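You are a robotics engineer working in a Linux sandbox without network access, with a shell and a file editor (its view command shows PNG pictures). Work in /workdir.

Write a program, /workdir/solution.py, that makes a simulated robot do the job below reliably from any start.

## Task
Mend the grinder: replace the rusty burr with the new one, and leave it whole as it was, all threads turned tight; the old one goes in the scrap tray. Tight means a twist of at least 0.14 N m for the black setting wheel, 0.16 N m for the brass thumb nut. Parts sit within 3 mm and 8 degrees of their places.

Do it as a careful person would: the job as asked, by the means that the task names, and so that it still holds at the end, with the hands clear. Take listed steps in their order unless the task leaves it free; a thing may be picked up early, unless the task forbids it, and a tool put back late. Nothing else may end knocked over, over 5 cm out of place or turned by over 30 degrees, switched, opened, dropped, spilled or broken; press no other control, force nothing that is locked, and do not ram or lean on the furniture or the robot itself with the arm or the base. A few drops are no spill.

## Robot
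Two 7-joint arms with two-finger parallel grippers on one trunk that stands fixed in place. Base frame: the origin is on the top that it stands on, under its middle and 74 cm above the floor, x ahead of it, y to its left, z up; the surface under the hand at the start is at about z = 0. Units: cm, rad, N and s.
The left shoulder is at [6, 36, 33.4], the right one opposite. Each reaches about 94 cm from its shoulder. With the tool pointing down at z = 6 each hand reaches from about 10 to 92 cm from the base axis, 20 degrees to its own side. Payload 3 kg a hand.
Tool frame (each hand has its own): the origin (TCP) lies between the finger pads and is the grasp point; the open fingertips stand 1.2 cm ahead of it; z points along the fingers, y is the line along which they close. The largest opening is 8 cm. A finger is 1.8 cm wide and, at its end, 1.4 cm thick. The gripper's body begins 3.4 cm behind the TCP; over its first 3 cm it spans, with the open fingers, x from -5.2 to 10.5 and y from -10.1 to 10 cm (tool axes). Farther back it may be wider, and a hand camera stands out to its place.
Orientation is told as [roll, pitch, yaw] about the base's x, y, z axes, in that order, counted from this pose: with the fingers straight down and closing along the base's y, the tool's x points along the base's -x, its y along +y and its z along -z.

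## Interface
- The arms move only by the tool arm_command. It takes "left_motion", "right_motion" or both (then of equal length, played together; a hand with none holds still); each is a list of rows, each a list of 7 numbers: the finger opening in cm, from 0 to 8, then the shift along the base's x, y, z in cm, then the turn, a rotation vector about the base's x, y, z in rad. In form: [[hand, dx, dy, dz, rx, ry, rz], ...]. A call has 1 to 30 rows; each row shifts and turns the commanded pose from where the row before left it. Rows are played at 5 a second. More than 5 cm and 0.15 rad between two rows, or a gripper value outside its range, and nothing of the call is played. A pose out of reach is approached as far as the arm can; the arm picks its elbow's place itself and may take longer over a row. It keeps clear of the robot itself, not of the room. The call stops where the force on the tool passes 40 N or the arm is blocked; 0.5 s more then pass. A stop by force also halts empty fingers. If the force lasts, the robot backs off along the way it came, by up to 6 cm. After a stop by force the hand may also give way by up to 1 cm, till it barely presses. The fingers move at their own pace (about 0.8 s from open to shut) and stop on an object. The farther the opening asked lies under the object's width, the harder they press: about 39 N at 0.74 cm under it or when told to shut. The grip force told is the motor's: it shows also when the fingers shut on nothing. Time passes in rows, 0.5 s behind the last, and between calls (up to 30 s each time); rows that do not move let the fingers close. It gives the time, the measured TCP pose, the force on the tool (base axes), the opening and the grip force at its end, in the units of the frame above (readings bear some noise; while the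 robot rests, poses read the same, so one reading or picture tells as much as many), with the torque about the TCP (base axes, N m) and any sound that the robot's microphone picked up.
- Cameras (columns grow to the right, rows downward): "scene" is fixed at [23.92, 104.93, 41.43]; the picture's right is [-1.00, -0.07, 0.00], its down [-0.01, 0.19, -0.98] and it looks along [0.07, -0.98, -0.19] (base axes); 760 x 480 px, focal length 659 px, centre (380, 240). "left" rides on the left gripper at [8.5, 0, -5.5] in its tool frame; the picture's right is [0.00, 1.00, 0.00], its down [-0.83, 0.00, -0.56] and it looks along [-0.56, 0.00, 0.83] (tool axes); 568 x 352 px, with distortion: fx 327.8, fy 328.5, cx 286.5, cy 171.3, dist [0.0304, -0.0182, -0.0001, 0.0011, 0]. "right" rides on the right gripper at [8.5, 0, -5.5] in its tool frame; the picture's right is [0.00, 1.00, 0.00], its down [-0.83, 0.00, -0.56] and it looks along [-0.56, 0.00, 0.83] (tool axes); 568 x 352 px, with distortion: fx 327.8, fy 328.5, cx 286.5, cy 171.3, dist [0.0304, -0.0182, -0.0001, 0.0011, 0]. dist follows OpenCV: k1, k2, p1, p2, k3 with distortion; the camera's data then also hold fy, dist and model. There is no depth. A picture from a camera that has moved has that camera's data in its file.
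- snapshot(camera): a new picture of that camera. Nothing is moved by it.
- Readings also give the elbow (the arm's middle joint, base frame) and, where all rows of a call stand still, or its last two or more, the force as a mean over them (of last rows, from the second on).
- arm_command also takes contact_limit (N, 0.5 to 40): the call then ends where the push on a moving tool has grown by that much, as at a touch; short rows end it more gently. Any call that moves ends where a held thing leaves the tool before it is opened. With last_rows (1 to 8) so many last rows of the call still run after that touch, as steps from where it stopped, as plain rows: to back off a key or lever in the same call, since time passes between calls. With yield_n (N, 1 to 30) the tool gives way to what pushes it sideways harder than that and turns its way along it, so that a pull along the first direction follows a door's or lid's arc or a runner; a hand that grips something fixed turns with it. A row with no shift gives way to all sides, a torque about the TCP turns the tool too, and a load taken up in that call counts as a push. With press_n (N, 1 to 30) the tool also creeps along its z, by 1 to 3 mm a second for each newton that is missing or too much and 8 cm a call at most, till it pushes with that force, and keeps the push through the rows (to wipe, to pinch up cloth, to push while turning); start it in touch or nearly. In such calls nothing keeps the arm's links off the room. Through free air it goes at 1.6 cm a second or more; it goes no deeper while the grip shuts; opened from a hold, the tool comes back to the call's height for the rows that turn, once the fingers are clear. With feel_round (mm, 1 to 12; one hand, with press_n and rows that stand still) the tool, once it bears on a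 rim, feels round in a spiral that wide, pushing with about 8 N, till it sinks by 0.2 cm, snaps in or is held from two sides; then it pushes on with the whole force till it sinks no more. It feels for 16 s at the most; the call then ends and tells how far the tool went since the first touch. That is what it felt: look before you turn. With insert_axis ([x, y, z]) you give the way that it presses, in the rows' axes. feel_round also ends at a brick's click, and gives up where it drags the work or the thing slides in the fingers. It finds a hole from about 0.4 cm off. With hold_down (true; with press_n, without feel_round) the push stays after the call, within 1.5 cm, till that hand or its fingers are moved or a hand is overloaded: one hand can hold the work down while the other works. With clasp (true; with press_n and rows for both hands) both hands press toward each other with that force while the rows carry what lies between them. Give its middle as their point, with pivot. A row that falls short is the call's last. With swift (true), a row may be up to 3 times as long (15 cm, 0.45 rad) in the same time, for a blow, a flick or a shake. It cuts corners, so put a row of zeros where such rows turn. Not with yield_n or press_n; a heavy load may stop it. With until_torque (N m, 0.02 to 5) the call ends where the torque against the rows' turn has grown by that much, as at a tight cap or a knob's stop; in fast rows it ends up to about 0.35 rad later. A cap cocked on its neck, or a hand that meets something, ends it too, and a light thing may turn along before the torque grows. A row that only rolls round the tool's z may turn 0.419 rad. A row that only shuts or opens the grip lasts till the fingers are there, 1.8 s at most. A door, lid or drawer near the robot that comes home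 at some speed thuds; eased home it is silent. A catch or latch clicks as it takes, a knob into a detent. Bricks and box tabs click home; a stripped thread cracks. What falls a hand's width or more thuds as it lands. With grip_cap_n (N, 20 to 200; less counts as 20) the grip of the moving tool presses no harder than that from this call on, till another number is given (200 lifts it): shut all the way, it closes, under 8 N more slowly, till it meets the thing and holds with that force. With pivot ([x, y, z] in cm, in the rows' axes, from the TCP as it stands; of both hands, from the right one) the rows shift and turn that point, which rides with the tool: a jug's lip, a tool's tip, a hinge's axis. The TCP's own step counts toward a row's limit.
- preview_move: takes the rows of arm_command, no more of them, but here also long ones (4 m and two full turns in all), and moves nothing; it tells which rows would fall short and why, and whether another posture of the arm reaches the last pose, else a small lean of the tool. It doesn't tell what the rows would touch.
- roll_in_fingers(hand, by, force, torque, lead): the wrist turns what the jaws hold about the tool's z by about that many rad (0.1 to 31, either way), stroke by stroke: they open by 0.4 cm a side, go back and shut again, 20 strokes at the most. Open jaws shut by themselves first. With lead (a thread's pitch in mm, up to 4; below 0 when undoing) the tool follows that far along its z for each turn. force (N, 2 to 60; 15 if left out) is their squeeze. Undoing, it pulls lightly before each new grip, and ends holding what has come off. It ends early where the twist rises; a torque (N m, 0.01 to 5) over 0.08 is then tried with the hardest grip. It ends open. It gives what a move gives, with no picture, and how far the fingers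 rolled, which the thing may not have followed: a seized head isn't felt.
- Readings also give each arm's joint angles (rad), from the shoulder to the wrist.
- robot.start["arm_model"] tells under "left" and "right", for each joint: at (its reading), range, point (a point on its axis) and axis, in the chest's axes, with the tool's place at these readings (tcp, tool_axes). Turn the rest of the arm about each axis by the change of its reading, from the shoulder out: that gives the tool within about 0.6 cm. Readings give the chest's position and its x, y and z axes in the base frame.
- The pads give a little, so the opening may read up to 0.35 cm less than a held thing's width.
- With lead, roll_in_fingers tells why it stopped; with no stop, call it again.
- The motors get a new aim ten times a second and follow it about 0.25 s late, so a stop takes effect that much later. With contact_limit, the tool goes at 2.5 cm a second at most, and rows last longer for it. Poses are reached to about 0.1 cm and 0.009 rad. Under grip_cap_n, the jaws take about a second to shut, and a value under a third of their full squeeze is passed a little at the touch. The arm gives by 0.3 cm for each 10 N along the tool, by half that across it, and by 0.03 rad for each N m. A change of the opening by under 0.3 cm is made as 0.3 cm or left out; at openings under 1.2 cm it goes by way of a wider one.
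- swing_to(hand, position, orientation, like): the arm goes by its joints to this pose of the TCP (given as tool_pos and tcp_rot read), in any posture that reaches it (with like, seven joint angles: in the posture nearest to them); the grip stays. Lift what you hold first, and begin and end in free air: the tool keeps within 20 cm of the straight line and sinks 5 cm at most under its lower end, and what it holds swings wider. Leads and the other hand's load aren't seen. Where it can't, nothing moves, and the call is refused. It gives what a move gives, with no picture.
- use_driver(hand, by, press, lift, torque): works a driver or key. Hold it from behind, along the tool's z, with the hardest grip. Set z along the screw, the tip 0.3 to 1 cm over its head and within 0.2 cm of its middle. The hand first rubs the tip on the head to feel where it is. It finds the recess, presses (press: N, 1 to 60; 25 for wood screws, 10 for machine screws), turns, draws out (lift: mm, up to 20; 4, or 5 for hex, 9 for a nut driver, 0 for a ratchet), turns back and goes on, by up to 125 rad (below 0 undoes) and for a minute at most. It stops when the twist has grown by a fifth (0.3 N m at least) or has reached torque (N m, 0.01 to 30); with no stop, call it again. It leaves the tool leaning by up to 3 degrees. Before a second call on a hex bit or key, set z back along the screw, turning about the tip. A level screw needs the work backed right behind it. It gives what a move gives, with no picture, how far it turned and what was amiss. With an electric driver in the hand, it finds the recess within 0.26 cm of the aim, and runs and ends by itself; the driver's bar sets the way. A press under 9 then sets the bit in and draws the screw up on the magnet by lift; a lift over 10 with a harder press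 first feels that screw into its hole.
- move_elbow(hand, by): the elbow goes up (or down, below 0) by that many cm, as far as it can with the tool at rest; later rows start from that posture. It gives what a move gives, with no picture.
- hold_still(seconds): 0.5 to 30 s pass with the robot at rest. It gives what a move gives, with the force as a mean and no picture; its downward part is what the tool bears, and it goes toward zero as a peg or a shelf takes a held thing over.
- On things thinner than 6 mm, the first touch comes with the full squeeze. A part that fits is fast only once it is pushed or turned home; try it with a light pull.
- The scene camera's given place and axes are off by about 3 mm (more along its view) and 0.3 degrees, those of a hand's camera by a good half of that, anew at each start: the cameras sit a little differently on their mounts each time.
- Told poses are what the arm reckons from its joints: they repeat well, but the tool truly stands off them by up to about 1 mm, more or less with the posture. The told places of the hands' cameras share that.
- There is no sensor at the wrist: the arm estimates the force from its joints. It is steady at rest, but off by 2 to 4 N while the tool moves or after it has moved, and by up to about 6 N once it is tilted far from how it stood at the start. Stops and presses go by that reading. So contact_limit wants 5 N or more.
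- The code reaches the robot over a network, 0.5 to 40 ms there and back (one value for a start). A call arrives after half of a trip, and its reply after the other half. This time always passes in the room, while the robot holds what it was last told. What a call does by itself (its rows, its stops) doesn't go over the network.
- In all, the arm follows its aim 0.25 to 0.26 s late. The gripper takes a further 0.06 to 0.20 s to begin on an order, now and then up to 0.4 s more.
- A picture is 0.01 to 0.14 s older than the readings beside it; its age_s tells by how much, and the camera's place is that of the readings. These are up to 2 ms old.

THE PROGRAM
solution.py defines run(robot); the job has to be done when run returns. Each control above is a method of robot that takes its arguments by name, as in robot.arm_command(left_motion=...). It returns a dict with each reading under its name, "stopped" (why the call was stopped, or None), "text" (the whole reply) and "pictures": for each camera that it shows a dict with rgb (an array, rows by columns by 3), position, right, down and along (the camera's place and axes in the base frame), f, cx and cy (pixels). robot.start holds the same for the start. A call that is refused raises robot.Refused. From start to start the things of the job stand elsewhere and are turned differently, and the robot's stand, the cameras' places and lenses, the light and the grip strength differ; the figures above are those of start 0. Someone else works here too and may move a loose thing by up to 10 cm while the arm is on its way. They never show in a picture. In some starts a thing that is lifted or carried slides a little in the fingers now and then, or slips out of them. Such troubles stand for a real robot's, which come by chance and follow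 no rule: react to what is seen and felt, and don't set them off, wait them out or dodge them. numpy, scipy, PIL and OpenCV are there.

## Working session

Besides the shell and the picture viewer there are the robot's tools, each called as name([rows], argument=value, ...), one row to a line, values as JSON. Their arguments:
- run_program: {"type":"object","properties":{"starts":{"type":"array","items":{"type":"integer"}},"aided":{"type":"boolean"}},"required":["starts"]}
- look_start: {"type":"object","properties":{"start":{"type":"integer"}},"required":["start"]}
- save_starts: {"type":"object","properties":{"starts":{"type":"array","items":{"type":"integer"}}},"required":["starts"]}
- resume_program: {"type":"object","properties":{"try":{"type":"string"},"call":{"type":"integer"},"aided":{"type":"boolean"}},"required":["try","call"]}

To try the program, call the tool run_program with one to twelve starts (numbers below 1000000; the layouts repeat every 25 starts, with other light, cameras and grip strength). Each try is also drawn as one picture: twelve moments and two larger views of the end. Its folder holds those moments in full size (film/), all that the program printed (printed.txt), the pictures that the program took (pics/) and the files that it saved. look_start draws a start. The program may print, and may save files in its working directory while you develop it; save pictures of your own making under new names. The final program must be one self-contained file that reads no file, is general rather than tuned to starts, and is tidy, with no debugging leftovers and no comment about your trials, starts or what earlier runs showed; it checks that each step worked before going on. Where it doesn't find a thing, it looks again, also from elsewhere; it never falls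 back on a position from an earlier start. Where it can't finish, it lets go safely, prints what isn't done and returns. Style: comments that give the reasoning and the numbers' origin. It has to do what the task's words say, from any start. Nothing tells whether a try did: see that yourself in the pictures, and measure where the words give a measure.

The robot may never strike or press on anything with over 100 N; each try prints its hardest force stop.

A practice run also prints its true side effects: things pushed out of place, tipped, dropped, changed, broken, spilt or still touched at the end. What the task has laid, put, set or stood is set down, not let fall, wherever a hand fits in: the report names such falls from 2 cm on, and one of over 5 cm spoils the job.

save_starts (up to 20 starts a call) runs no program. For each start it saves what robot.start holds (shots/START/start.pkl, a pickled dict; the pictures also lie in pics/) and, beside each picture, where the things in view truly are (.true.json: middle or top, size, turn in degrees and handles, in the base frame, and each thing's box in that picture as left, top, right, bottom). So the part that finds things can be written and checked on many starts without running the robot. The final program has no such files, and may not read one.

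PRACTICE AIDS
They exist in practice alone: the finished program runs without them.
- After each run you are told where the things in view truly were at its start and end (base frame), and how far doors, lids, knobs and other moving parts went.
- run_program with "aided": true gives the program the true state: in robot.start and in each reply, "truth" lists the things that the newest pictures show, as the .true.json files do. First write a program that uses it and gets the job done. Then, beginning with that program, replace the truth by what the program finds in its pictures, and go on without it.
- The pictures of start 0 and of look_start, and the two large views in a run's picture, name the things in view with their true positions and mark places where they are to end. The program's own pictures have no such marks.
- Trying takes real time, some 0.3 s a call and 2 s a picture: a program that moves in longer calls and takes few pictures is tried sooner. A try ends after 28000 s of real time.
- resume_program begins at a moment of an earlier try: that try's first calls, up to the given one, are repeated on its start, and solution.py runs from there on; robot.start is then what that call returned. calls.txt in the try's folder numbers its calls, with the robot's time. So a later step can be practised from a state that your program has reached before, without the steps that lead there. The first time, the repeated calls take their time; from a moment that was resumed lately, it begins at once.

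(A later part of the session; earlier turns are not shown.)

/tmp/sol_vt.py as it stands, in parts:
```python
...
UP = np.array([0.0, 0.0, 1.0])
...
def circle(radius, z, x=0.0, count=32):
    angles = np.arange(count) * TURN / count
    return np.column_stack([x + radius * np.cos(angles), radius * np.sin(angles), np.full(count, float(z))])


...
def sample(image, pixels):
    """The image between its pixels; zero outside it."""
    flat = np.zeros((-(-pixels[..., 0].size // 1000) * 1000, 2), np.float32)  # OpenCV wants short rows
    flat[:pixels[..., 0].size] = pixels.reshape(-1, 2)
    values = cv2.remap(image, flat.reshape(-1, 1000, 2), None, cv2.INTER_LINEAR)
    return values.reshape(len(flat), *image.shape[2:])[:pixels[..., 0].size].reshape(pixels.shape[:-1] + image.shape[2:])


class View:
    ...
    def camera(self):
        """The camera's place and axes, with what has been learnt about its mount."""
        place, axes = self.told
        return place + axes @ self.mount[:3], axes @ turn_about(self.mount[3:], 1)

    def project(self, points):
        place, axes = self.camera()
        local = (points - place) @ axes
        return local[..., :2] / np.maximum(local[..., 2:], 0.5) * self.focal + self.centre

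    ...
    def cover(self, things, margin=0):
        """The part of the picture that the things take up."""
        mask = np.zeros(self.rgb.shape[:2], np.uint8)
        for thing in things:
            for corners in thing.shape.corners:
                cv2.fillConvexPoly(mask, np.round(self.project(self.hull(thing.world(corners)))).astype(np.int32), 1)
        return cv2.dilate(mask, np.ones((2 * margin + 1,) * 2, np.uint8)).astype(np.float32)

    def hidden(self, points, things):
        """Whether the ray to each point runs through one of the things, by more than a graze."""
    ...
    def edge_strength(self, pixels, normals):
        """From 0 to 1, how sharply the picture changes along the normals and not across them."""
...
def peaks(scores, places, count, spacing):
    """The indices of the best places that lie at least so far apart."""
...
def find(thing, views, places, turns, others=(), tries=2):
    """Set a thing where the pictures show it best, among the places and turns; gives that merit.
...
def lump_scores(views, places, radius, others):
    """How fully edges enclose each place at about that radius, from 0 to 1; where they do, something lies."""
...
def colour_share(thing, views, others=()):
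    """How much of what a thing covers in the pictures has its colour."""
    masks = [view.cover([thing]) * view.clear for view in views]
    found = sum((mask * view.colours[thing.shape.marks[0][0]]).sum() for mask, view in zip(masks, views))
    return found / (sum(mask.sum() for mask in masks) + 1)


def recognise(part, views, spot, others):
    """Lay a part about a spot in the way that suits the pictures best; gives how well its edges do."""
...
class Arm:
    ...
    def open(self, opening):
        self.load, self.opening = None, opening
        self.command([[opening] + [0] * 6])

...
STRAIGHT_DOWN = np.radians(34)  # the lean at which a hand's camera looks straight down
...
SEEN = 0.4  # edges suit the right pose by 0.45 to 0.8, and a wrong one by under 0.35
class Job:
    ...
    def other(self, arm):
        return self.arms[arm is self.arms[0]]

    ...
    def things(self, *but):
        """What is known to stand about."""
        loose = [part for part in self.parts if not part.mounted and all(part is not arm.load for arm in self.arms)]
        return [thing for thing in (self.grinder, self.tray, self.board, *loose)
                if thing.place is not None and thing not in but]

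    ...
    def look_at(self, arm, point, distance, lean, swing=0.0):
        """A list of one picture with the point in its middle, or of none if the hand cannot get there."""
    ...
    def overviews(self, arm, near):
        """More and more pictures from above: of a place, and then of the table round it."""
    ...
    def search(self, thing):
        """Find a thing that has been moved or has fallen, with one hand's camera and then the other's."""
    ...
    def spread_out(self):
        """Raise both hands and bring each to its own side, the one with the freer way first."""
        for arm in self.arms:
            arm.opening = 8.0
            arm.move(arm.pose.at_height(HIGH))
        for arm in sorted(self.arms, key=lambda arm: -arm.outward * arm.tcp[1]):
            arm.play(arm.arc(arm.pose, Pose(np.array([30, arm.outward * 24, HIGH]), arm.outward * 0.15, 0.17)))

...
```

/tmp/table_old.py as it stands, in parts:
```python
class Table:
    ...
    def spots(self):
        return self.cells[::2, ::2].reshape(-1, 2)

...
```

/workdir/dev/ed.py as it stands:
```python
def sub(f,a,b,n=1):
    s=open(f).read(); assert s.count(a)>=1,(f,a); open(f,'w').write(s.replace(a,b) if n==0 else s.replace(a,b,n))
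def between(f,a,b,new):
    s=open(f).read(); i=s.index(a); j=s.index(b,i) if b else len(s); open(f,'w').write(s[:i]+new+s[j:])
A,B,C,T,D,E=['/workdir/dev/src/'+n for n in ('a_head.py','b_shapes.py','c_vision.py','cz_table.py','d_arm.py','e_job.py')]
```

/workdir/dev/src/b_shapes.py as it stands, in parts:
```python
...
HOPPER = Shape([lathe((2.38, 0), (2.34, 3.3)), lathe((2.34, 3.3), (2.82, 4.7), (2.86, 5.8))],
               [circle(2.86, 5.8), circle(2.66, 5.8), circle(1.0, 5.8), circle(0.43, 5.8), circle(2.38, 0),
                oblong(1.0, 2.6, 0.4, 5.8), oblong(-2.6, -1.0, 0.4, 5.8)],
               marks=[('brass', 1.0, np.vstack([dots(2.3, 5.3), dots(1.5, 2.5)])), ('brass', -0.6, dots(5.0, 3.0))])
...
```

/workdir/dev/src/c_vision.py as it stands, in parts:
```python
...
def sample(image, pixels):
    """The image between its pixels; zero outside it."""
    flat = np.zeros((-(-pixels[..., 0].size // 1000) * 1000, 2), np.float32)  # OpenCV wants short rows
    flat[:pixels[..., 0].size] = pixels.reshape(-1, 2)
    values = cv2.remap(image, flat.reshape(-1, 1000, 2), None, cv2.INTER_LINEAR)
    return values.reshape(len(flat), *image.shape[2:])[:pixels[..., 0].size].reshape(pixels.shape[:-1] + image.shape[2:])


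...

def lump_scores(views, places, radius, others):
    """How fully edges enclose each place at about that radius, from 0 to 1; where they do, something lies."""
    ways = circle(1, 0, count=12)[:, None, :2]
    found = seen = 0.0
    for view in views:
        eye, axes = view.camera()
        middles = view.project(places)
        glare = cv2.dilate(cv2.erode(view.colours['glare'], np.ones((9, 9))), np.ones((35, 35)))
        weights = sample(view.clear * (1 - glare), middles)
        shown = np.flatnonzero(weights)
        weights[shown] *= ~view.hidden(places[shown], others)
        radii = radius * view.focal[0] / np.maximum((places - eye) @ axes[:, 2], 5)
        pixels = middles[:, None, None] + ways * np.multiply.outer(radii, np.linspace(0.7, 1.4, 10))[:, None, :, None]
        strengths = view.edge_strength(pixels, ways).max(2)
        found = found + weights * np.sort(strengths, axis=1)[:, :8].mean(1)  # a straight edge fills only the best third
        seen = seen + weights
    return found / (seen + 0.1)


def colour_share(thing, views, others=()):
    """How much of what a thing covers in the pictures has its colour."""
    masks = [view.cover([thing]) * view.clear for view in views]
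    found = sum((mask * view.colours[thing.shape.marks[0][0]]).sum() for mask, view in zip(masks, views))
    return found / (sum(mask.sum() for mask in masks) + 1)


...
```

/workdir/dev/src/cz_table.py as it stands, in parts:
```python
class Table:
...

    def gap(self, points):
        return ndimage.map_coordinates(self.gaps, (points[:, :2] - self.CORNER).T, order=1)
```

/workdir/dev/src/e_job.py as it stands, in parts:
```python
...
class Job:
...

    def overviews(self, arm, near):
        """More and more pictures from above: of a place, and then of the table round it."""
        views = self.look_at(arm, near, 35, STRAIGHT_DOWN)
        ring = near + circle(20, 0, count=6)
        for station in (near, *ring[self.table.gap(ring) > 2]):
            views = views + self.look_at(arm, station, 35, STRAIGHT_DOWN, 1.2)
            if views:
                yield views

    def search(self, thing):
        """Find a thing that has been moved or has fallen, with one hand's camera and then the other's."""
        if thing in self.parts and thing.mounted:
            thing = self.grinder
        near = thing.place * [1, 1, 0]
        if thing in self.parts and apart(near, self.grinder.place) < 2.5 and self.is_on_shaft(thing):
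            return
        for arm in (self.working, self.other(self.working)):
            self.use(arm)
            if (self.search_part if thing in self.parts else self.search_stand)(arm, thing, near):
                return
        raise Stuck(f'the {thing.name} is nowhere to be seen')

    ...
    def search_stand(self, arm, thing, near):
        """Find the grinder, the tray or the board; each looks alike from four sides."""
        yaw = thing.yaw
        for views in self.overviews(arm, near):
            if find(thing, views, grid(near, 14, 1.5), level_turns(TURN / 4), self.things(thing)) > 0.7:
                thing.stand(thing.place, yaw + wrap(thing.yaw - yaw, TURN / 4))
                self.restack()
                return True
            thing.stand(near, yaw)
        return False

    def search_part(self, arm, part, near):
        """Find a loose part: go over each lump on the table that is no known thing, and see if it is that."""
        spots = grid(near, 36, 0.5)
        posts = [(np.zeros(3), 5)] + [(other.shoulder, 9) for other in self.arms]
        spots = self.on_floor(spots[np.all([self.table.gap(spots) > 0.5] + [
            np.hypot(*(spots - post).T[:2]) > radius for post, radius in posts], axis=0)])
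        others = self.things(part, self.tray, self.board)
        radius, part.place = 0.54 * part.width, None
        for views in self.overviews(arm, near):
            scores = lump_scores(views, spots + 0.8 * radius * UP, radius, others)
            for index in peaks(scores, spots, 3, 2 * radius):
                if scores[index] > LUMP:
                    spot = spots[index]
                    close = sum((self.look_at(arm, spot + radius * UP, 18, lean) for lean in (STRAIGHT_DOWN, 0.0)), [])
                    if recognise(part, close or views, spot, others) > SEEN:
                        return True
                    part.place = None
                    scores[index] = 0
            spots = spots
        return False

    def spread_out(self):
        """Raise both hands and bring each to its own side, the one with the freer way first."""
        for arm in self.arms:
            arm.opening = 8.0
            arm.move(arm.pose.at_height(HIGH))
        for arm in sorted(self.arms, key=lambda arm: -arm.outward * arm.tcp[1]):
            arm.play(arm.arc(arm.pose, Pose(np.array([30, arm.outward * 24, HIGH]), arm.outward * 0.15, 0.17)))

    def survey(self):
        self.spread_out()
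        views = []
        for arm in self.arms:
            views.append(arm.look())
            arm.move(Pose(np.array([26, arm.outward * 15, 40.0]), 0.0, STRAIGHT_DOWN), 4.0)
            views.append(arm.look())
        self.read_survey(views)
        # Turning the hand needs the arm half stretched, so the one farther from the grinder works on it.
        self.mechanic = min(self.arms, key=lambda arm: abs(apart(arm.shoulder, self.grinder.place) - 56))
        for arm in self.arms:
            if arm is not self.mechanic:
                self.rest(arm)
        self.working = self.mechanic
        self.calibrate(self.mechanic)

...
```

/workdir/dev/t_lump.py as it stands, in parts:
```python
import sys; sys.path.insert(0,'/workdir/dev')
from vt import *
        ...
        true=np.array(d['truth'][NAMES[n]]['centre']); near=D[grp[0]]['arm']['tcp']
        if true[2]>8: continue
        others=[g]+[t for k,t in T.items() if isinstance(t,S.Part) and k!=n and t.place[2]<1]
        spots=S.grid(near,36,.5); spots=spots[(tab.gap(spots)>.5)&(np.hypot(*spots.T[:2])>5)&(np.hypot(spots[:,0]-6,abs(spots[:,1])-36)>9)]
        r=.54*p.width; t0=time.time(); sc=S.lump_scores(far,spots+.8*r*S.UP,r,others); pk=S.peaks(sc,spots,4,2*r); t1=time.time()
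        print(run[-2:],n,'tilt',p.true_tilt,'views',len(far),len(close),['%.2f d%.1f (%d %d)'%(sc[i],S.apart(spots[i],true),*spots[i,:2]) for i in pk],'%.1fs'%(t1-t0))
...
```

View /workdir/v/m1.png

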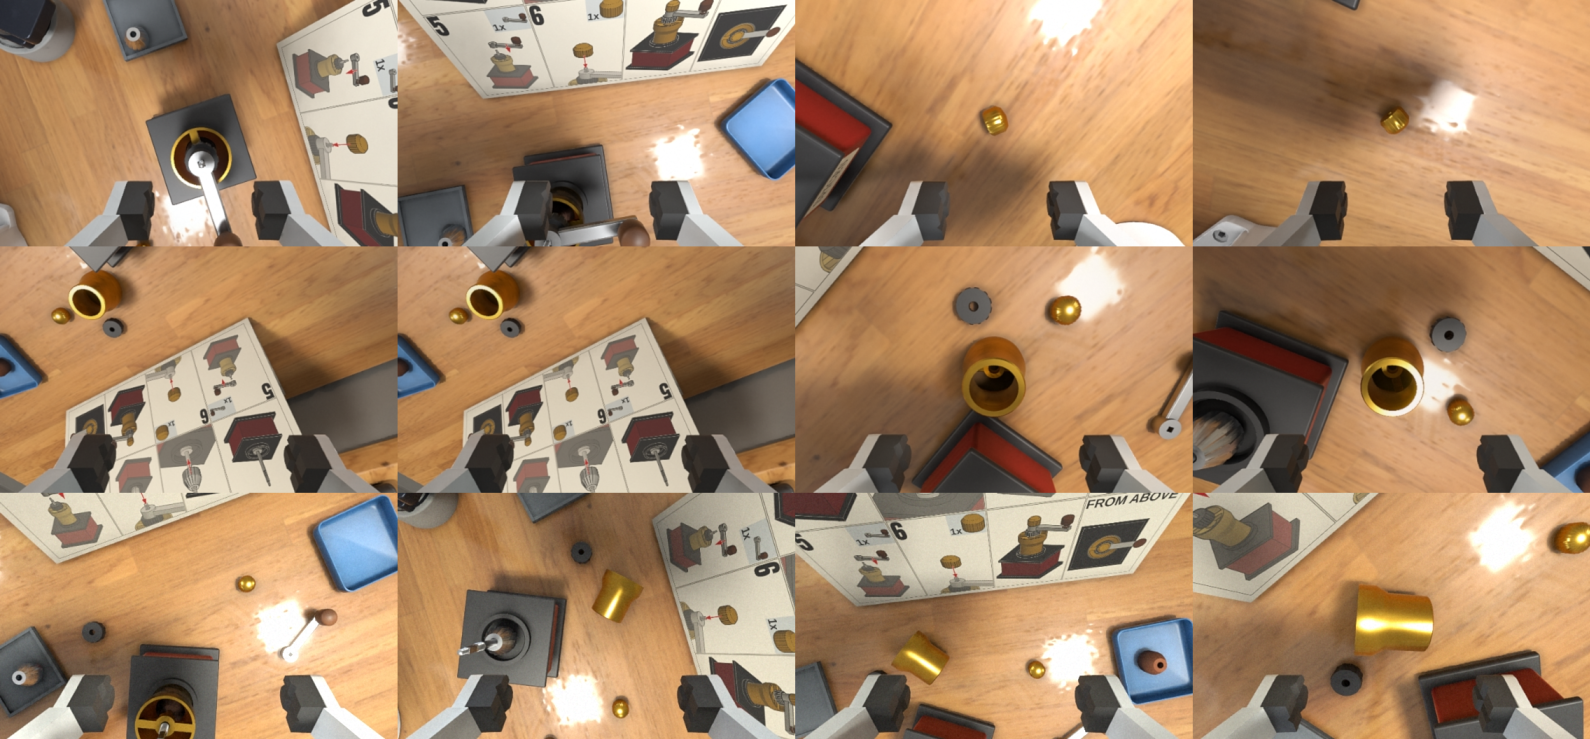

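```bash
cd /workdir; python3 - <<'X'
import sys; sys.path.insert(0,'/workdir/dev')
from ed import *
sub(B,"circle(0.43, 5.8), circle(2.38, 0),\n","circle(0.43, 5.8),\n                circle(2.38, 0), circle(1.9, 0), ")
sub(B,"circle(1.9, 0),                 oblong","circle(1.9, 0), oblong")
sub(C,"flat = np.zeros((-(-pixels[..., 0].size // 1000) * 1000, 2), np.float32)","flat = np.zeros(((pixels[..., 0].size // 1000 + 1) * 1000, 2), np.float32)")
between(C,"def lump_scores(","def colour_share",'''def lump_scores(view, places, radius, parts):
    """How fully edges enclose each place at about that radius (0 to 1), and whether the picture can tell.

    The edges of the known parts and of the lamps' glare do not count.
    """
    eye, axes = view.camera()
    glare = cv2.dilate(cv2.erode(view.colours['glare'], np.ones((9, 9))), np.ones((35, 35)))
    clear = view.clear * (1 - glare) * (1 - view.cover(parts, 3))
    ways, middles = circle(1, 0, count=12)[:, None, :2], view.project(places)
    radii = radius * view.focal[0] / np.maximum((places - eye) @ axes[:, 2], 5)
    pixels = middles[:, None, None] + ways * np.multiply.outer(radii, np.linspace(0.7, 1.4, 10))[:, None, :, None]
    strengths = (view.edge_strength(pixels, ways) * sample(clear, pixels)).max(2)
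    return np.sort(strengths, axis=1)[:, :8].mean(1), sample(clear, middles)  # a straight edge fills only the best third


''')
sub(C,"def colour_share(thing, views, others=()):","def colour_share(thing, views):")
sub(T,"    def gap(self, points):",'''    def hides(self, eye, points):
        """Whether a low wall stands between an eye and each point."""
        shares = np.linspace(0, min(self.LOW_WALL / eye[2], 1), 8)
        return np.any([self.gap(points + share * (eye - points)) < 0.5 for share in shares], axis=0)

    def gap(self, points):''')
between(E,"    def overviews(","    def search(",'''    def overviews(self, arm, near):
        """Pictures from above, one by one: of a place, and then of the table round it."""
        ring = near + circle(20, 0, count=8)
        for station in (near, near, *ring[self.table.gap(ring) > 2]):
            yield from self.look_at(arm, station, 38, STRAIGHT_DOWN, 1.2 * (station is near))

''')
sub(E,"""        for views in self.overviews(arm, near):
            if find(""","""        views = []
        for view in self.overviews(arm, near):
            views.append(view)
            if find(""")
between(E,"        others = self.things(part, self.tray, self.board)","    def spread_out(",'''        others = self.things(part, self.tray, self.board)
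        parts = [other for other in self.parts if other is not part and (other.mounted or other in others)]
        radius, part.place = 0.54 * part.width, None
        middles = spots + 0.8 * radius * UP
        found, seen, views = np.zeros(len(spots)), np.full(len(spots), 0.1), []
        for view in self.overviews(arm, near):
            views.append(view)
            scores, shown = lump_scores(view, middles, radius, parts)
            shown *= ~view.hidden(middles, [self.grinder]) & ~self.table.hides(view.camera()[0], middles)
            found, seen = found + shown * scores, seen + shown
            for index in peaks(found / seen, spots, 2, 2 * radius):
                if found[index] > LUMP * seen[index]:
                    close = sum((self.look_at(arm, middles[index], 18, lean) for lean in (STRAIGHT_DOWN, 0.0)), [])
                    if recognise(part, close or views, spots[index], others) > SEEN:
                        return True
                    part.place = None
                    found[np.linalg.norm(spots - spots[index], axis=1) < radius] = -np.inf
        return False

''')
s=open('/workdir/dev/t_lump.py').read()
s=s.replace("sc=S.lump_scores(far,spots+.8*r*S.UP,r,others);","sc=lumps(far,spots+.8*r*S.UP,r,[t for k,t in T.items() if isinstance(t,S.Part) and k!=n],g,tab);")
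s=s.replace("ims=[]\n","""ims=[]
def lumps(views,m,r,parts,g,tab):
    f,s=0,.1
    for v in views:
        a,w=S.lump_scores(v,m,r,parts); w*=~v.hidden(m,[g])&~tab.hides(v.camera()[0],m); f=f+a*w; s=s+w
    return f/s
""",1)
s=s.replace("        if true[2]>8: continue\n","        if true[2]>8: continue\n        far=far or close[:1]\n        if n=='thumb nut' and p.true_tilt: far=far+close[:1]\n")
open('/workdir/dev/t_lump.py','w').write(s)
X
export OMP_NUM_THREADS=1; python3 dev/t_lump.py 0 >/tmp/o1 2>&1 & python3 dev/t_lump.py 1 >/tmp/o2 2>&1; wait; cat /tmp/o1 /tmp/o2 | cut -c1-200 | head -70
```

```text
26 new burr tilt 0 views 2 0 ['0.57 d0.5 (11 6)', '0.36 d13.4 (20 -4)', '0.35 d23.6 (-11 -1)', '0.31 d8.1 (3 6)'] 0.5s
      q 0.40 col 0.99 tilt 0 off 0.8 0s
      q 0.37 col 0.22 tilt 90 off 13.6 0s
26 hopper tilt 0 views 1 2 ['0.74 d0.3 (21 -22)', '0.33 d23.4 (-1 -24)', '0.29 d29.8 (-7 -28)', '0.28 d26.0 (4 -3)'] 0.3s
      q 0.66 col 0.73 tilt 0 off 0.2 2s
      q 0.66 col 0.73 tilt 0 off 0.2 4s
      q 0.37 col 0.00 tilt 83 off 23.3 1s
26 setting wheel tilt 0 views 2 0 ['0.64 d0.3 (43 -8)', '0.32 d15.9 (28 -13)', '0.31 d9.3 (34 -7)', '0.24 d14.7 (47 -22)'] 0.5s
      q 0.60 col 0.71 tilt 0 off 0.1 0s
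      q 0.58 col 0.58 tilt 90 off 16.3 0s
29 new burr tilt 0 views 2 0 ['0.63 d0.3 (16 7)', '0.35 d11.7 (22 -3)', '0.35 d25.2 (-6 -3)', '0.35 d22.7 (-5 0)'] 0.4s
      q 0.60 col 0.79 tilt 0 off 0.0 1s
      q 0.38 col 0.14 tilt 120 off 11.1 0s
29 new burr tilt 0 views 2 0 ['0.58 d0.5 (24 19)', '0.35 d21.5 (23 -2)', '0.35 d26.4 (15 -5)', '0.30 d12.3 (33 10)'] 0.4s
      q 0.58 col 0.23 tilt 0 off 0.1 0s
      q 0.30 col 0.32 tilt 180 off 22.1 0s
36 hopper tilt 83 views 2 2 ['0.62 d12.6 (37 10)', '0.47 d0.6 (33 -1)', '0.32 d8.8 (26 -6)', '0.29 d27.6 (5 -1)'] 0.5s
      q 0.35 col 0.00 tilt 83 off 13.4 3s
      q 0.39 col 0.00 tilt 83 off 13.2 3s
      q 0.55 col 0.86 tilt 83 off 0.6 3s
43 thumb nut tilt 0 views 1 1 ['0.68 d0.3 (38 -23)', '0.27 d23.0 (25 -4)', '0.26 d22.2 (40 -1)', '0.25 d19.7 (43 -4)'] 0.3s
      q 0.60 col 0.74 tilt 0 off 0.1 0s
      q 0.71 col 0.70 tilt 180 off 0.0 0s
      q 0.17 col 0.00 tilt 0 off 23.4 0s
27 thumb nut tilt 90 views 3 3 ['0.63 d0.1 (27 -24)', '0.31 d20.9 (47 -30)', '0.30 d30.7 (58 -21)', '0.29 d20.7 (36 -5)'] 1.0s
      q 0.61 col 0.84 tilt 90 off 0.2 0s
      q 0.57 col 0.84 tilt 90 off 0.2 0s
      q 0.34 col 0.00 tilt 0 off 21.8 0s
31 hopper tilt 180 views 2 3 ['0.80 d1.9 (35 -10)', '0.36 d17.3 (44 5)', '0.33 d30.3 (36 21)', '0.32 d4.5 (31 -5)'] 0.4s
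      q 0.64 col 0.82 tilt 180 off 0.1 3s
      q 0.62 col 0.80 tilt 180 off 0.1 5s
      q 0.34 col 0.00 tilt 83 off 17.3 2s
34 crank tilt 2 views 2 0 ['0.61 d3.9 (29 -22)', '0.49 d3.4 (22 -19)', '0.39 d0.5 (25 -20)', '0.33 d29.1 (40 4)'] 0.6s
      q 0.65 col 0.68 tilt 2 off 1.2 2s
      q 0.65 col 0.69 tilt 2 off 1.2 2s
34 crank tilt 2 views 1 1 ['0.55 d4.1 (29 -26)', '0.45 d4.0 (25 -33)', '0.28 d36.5 (40 3)', '0.23 d27.8 (53 -21)'] 0.3s
      q 0.59 col 0.58 tilt 2 off 1.3 1s
      q 0.60 col 0.47 tilt 2 off 1.3 3s
      q 0.55 col 0.00 tilt 90 off 9.8 1s
37 crank tilt 2 views 2 0 ['0.77 d4.0 (22 -6)', '0.48 d2.7 (21 0)', '0.34 d5.1 (21 2)', '0.29 d1.5 (22 -4)'] 0.5s
      q 0.66 col 0.62 tilt 2 off 1.4 2s
      q 0.66 col 0.62 tilt 2 off 1.4 2s
37 hopper tilt 83 views 2 3 ['0.34 d3.0 (32 8)', '0.32 d28.7 (36 -16)', '0.27 d28.3 (26 -15)', '0.26 d33.1 (30 -21)'] 0.5s
      q 0.28 col 0.62 tilt 0 off 2.7 2s
      q 0.28 col 0.40 tilt 83 off 2.5 5s
      q 0.48 col 0.00 tilt 83 off 29.6 3s
46 new burr tilt 0 views 2 0 ['0.61 d0.7 (14 8)', '0.33 d28.1 (42 1)', '0.33 d21.5 (-5 1)', '0.32 d12.0 (16 -4)'] 0.4s
      q 0.64 col 0.86 tilt 0 off 0.0 1s
      q 0.42 col 0.85 tilt 90 off 27.5 1s
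```

```bash
cd /workdir; ls; wc -l dev/src/*; cat dev/build.sh; cat dev/ed.py; ls runs | tail -5
```

```text
__pycache__
dev
pics
runs
shots
solution.py
start0
summary.txt
v
   59 dev/src/a_head.py
  199 dev/src/b_shapes.py
  274 dev/src/c_vision.py
   59 dev/src/cz_table.py
  332 dev/src/d_arm.py
  735 dev/src/e_job.py
 1658 total
#!/bin/bash
# usage: build.sh [extra files]  -> /workdir/solution.py
cd /workdir/dev
cat src/[a-z]*_*.py "$@" > ../solution.py && python3 -m py_compile ../solution.py && wc -l ../solution.py
def sub(f,a,b,n=1):
    s=open(f).read(); assert s.count(a)>=1,(f,a); open(f,'w').write(s.replace(a,b) if n==0 else s.replace(a,b,n))
def between(f,a,b,new):
    s=open(f).read(); i=s.index(a); j=s.index(b,i) if b else len(s); open(f,'w').write(s[:i]+new+s[j:])
A,B,C,T,D,E=['/workdir/dev/src/'+n for n in ('a_head.py','b_shapes.py','c_vision.py','cz_table.py','d_arm.py','e_job.py')]
025_start40
025_start41
025_start43
025_start46
025_start49
```

```bash
cd /workdir; cat dev/src/a_head.py dev/src/b_shapes.py
```

```text
"""Mend the spice grinder: change its rusty burr for the new one.

From the top down the shaft carries a thumb nut, the crank, the setting wheel, the hopper and
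the burr.  They are taken off in that order and stood on the table, the rusty burr goes into
the scrap tray, and the stack is built up again on the new burr and screwed tight.

Lengths are in cm, angles in rad, forces in N and twists in N m, all in the base frame.
"""
import itertools
from dataclasses import dataclass

import cv2
import numpy as np
from scipy import ndimage
from scipy.linalg import block_diag
from scipy.spatial import ConvexHull
from scipy.spatial.transform import Rotation

UP = np.array([0.0, 0.0, 1.0])
TURN = 2 * np.pi


class Stuck(Exception):
    """The job cannot go on."""


class Lost(Exception):
    """A step has failed and is to be tried afresh, after a search for the thing, if one is named."""

    def __init__(self, message, thing=None):
        super().__init__(message)
        self.thing = thing


class NoWay(Lost):
    """An arm cannot get to where it was meant to go."""


def turn_about(axis, angle):
    return Rotation.from_rotvec(np.asarray(axis, float) * angle).as_matrix()


def heading(angle):
    return np.array([np.cos(angle), np.sin(angle), 0.0])


def wrap(angle, period=TURN):
    return (angle + period / 2) % period - period / 2


def unit(vector):
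    return vector / max(np.linalg.norm(vector), 1e-9)


def apart(a, b):
    """Distance between two points as seen from above."""
    return float(np.hypot(a[0] - b[0], a[1] - b[1]))


# ------------------------------------------------------------------------------------------------
# The things: their measured shapes and how each is handled
# ------------------------------------------------------------------------------------------------

def circle(radius, z, x=0.0, count=32):
    angles = np.arange(count) * TURN / count
    return np.column_stack([x + radius * np.cos(angles), radius * np.sin(angles), np.full(count, float(z))])


def oblong(x0, x1, half, z, cut=0.0):
    """The corners of a level rectangle, cut off by so much."""
    side = [(x0, half - cut), (x0 + cut, half), (x1 - cut, half), (x1, half - cut)]
    return np.array([(x, y, z) for x, y in side] + [(x, -y, z) for x, y in side[::-1]], float)


def square(half, z, cut=0.0):
    return oblong(-half, half, half, z, cut)


def lathe(*profile, x=0.0):
    """A round piece, from (radius, height) pairs."""
    return [circle(radius, z, x) for radius, z in profile]


def slab(half, z0, z1, bevel=0.0):
    """A square piece with bevelled edges."""
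    return [square(half - bevel, z0), square(half, z0 + bevel, bevel),
            square(half, z1 - bevel, bevel), square(half - bevel, z1)]


def along_loop(loop, spacing, measure=None):
    """Evenly spaced points on a closed line, and the way the line runs at each.

    The spacing is taken along measure, another drawing of the same line, if that is given.
    """
    measure = loop if measure is None else measure
    lengths = np.linalg.norm(np.roll(measure, -1, 0) - measure, axis=1)
    ends = np.cumsum(lengths)
    count = int(np.clip(ends[-1] / spacing, 8, 300))
    marks = (np.arange(count) + 0.5) * ends[-1] / count
    side = np.searchsorted(ends, marks)
    runs = (np.roll(loop, -1, 0) - loop)[side]
    return loop[side] + runs * (1 - (ends[side] - marks) / lengths[side])[:, None], runs


class Shape:
    """A thing's form in its own axes, with the origin under its middle and z along its axis.

    pieces: convex pieces, each a list of level loops; their outlines show as edges in a picture.
    rims:   further loops that show as edges.
    marks:  (colour, weight, points): what colour a picture has, or lacks, where the points fall.
    """

    def __init__(self, pieces, rims=(), marks=()):
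        self.pieces, self.rims, self.marks = list(pieces), list(rims), list(marks)
        self.corners = [np.vstack(piece) for piece in pieces]
        self.faces = [np.unique(ConvexHull(corners).equations.round(3), axis=0) for corners in self.corners]
        layers = [layer for piece in pieces for low, high in zip(piece, piece[1:])
                  for layer in np.linspace(low, high, int(abs(high[0, 2] - low[0, 2]) / 1.5) + 2)]
        points = np.vstack([along_loop(layer, 0.7)[0] for layer in layers])
        self.cloud = points[np.unique(np.round(points / 0.5), axis=0, return_index=True)[1]]
        self.extremes = np.vstack(self.corners)

    def carrying(self, other, height):
        """This shape with another one on its axis."""
        lift = height * UP
        return Shape(self.pieces + [[loop + lift for loop in piece] for piece in other.pieces],
                     self.rims + [rim + lift for rim in other.rims],
                     self.marks + [(colour, weight / 2, points + lift) for colour, weight, points in other.marks if colour == 'brass'])


def dots(radius, z, x=0.0):
    return circle(radius, z, x, 10)


def frame(half, z):
    return along_loop(square(half, z), half / 2)[0]


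SHAFT_TOP = 16.6
BODY = Shape([slab(5.93, 0, 1.3, 0.15), slab(4.88, 1.3, 6.72), slab(5.47, 6.72, 7.04, 0.15),
              lathe((0.38, 7.1), (0.38, 14.3), (0.21, 16.5))], [circle(2.57, 7.84)],
             marks=[('grey', 1.0, frame(4.7, 7.1)), ('grey', -0.7, frame(6.8, 7.1)), ('wood', 0.3, dots(11.5, 0))])
TRAY = Shape([[square(5.25, 0, 0.73), square(5.45, 2.05, 0.73)]],
             marks=[('blue', 1.0, frame(4.5, 1.5)), ('blue', -0.7, frame(6.5, 1.5))])
BOARD = Shape([slab(4.97, 0, 0.85)], [square(4.52, 0.85)],
              marks=[('grey', 1.0, frame(4.2, 0.6)), ('grey', -0.7, frame(6.0, 0.6)), ('wood', 0.3, frame(6.0, 0.6))])
NUT = Shape([lathe((1.15, 0), (1.23, 0.2), (1.23, 1.17), (1.14, 1.37), (0.91, 1.62), (0.25, 1.72))],
            [circle(1.15, 0), circle(0.3, 0)],
            marks=[('brass', 1.0, dots(0.7, 0.9)), ('brass', -0.6, dots(2.3, 0.9))])
WHEEL = Shape([lathe((1.53, 0), (1.53, 1.24))], [circle(1.53, 1.24), circle(0.42, 1.24), circle(0.42, 0)],
              marks=[('dark', 1.0, dots(1.0, 0.7)), ('dark', -0.6, dots(2.6, 0.7))])
BURR_PIECES = [lathe((1.67, 0), (1.68, 1.25), (1.36, 1.9), (0.95, 2.57))]
BURR_RIMS = [circle(0.95, 2.57), circle(0.45, 2.57), circle(0.45, 0)]
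BURR = Shape(BURR_PIECES, BURR_RIMS, marks=[('grey', 1.0, dots(0.7, 2.6))])
RUSTY = Shape(BURR_PIECES, BURR_RIMS, marks=[('rust', 1.0, dots(1.0, 1.3)), ('rust', -0.6, dots(3.0, 1.3))])
HOPPER = Shape([lathe((2.38, 0), (2.34, 3.3)), lathe((2.34, 3.3), (2.82, 4.7), (2.86, 5.8))],
               [circle(2.86, 5.8), circle(2.66, 5.8), circle(1.0, 5.8), circle(0.43, 5.8),
                circle(2.38, 0), circle(1.9, 0), oblong(1.0, 2.6, 0.4, 5.8), oblong(-2.6, -1.0, 0.4, 5.8)],
               marks=[('brass', 1.0, np.vstack([dots(2.3, 5.3), dots(1.5, 2.5)])), ('brass', -0.6, dots(5.0, 3.0))])
CRANK = Shape([lathe((1.08, 0), (1.08, 1.27)), [oblong(0.8, 7.9, 0.64, 0.75), oblong(0.8, 7.9, 0.64, 1.0)],
               lathe((0.6, 1.0), (0.72, 1.45), (1.17, 2.1), (1.16, 3.48), (0.8, 3.85), x=7.08)],
              [circle(1.08, 1.27), square(0.3, 1.27), circle(1.08, 0)],
              marks=[('grey', 1.0, np.vstack([dots(0.6, 1.0), np.linspace((1.5, 0, 0.9), (5.5, 0, 0.9), 10)])),
                     ('grey', -0.6, oblong(-2.5, 6, 2.3, 0.6, 2.0))])


@dataclass(eq=False)
class Thing:
    name: str
    shape: Shape
    place: np.ndarray = None
    turn: np.ndarray = None

    @property
    def yaw(self):
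        return float(np.arctan2(self.turn[1, 0], self.turn[0, 0]))

    @property
    def tilt(self):
        return float(np.arccos(np.clip(self.turn[2, 2], -1, 1)))

    @property
    def round(self):
        return False

    def stand(self, place, yaw=0.0):
        self.place, self.turn = np.array(place, float), turn_about(UP, yaw)

    def world(self, points):
        return self.place + points @ self.turn.T


@dataclass(eq=False)
class Part(Thing):
    seat: float = 0.0  # the height of its foot on the grinder
    grip: float = 0.0  # the TCP's height over its foot: the fingertips stay just off what it stands on
    width: float = 0.0  # between the shut fingers
    opening: float = 0.0  # of the fingers on their way round it
    lean: float = 0.0  # of the hand that takes it off the shaft or puts it on
    holds: tuple = ()  # its yaws as seen from the hand, if it is not round
    rests: tuple = ()  # the turns in which it can lie on the table, upright first
    handles: tuple = ()  # points in round pieces, by which it is gripped when it has fallen over
    pitch: float = 0.0  # of its thread
    entry: float = 0.0  # how far over its seat the thread begins
    tight: float = 0.0  # the twist that the task asks for
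    squeeze: float = 40.0  # while it is screwed on
    mounted: bool = True
    rise: float = 0.0  # how far over its seat it now sits
    in_hand: tuple = None

    @property
    def fallen(self):
        return self.tilt > 0.25

    @property
    def round(self):
        """Whether it looks the same at any yaw."""
        return not self.holds and abs(self.turn[2, 2]) > 0.95

    def lay(self, point, spot, turn):
        """Rest the part in that turn on the level of a spot, with a point of it over the spot."""
        self.place, self.turn = spot - np.append(turn[:2] @ point, (self.shape.extremes @ turn[2]).min()), turn

    def hold(self, tool):
        """Note where the part sits in the axes of a tool that grips it as it stands."""
        self.in_hand = (self.place - tool.tcp) @ tool.turn, tool.turn.T @ self.turn

    def follow(self, tool):
        self.place, self.turn = tool.tcp + tool.turn @ self.in_hand[0], tool.turn @ self.in_hand[1]

    def depth(self, ups):
        """How far the held part reaches under the TCP, given the way up in the tool's axes."""
        return -((self.in_hand[0] + self.shape.extremes @ self.in_hand[1].T) @ ups.T).min(0)

    def upright_lean(self):
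        """The lean of the hand at which the held part stands upright."""
        x, _, z = self.in_hand[1][:, 2]
        return float(np.arctan2(x, -z))


def make_parts():
    tipped = lambda *degrees: tuple(turn_about([0, 1, 0], np.radians(angle)) for angle in degrees)
    on_axis = lambda *heights: tuple(z * UP for z in heights)
    behind = np.radians([0, 8, -8, 15, -15])
    burr = dict(seat=7.7, width=3.3, opening=5.0, lean=np.radians(44), rests=tipped(0, 90, 120, 180), handles=on_axis(0.8))
    return (Part('thumb nut', NUT, seat=15.6, grip=1.3, width=2.42, opening=4.4, rests=tipped(0, 90, 180),
                 handles=on_axis(0.75), pitch=0.08, entry=0.5, tight=0.16),
            Part('crank', CRANK, seat=14.3, grip=1.35, width=2.05, opening=4.0, holds=(*behind, *(np.pi + behind[::-1])),
                 rests=tipped(2) + tuple(turn_about([1, 0, 0], side * np.pi / 2) for side in (-1, 1)),
                 handles=(np.array([7.08, 0, 2.8]),)),
            Part('setting wheel', WHEEL, seat=13.0, grip=1.35, width=3.08, opening=5.0, rests=tipped(0, 90),
                 handles=on_axis(0.62), pitch=0.125, entry=0.52, tight=0.14, squeeze=30.0),
            Part('hopper', HOPPER, seat=7.1, grip=6.5, width=5.7, opening=7.7, holds=tuple(np.arange(36) * TURN / 36),
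                 rests=tipped(0, 83, 180), handles=on_axis(5.2, 1.2)),
            Part('rusty burr', RUSTY, grip=1.75, **burr),
            Part('new burr', BURR, grip=1.9, mounted=False, **burr))
```

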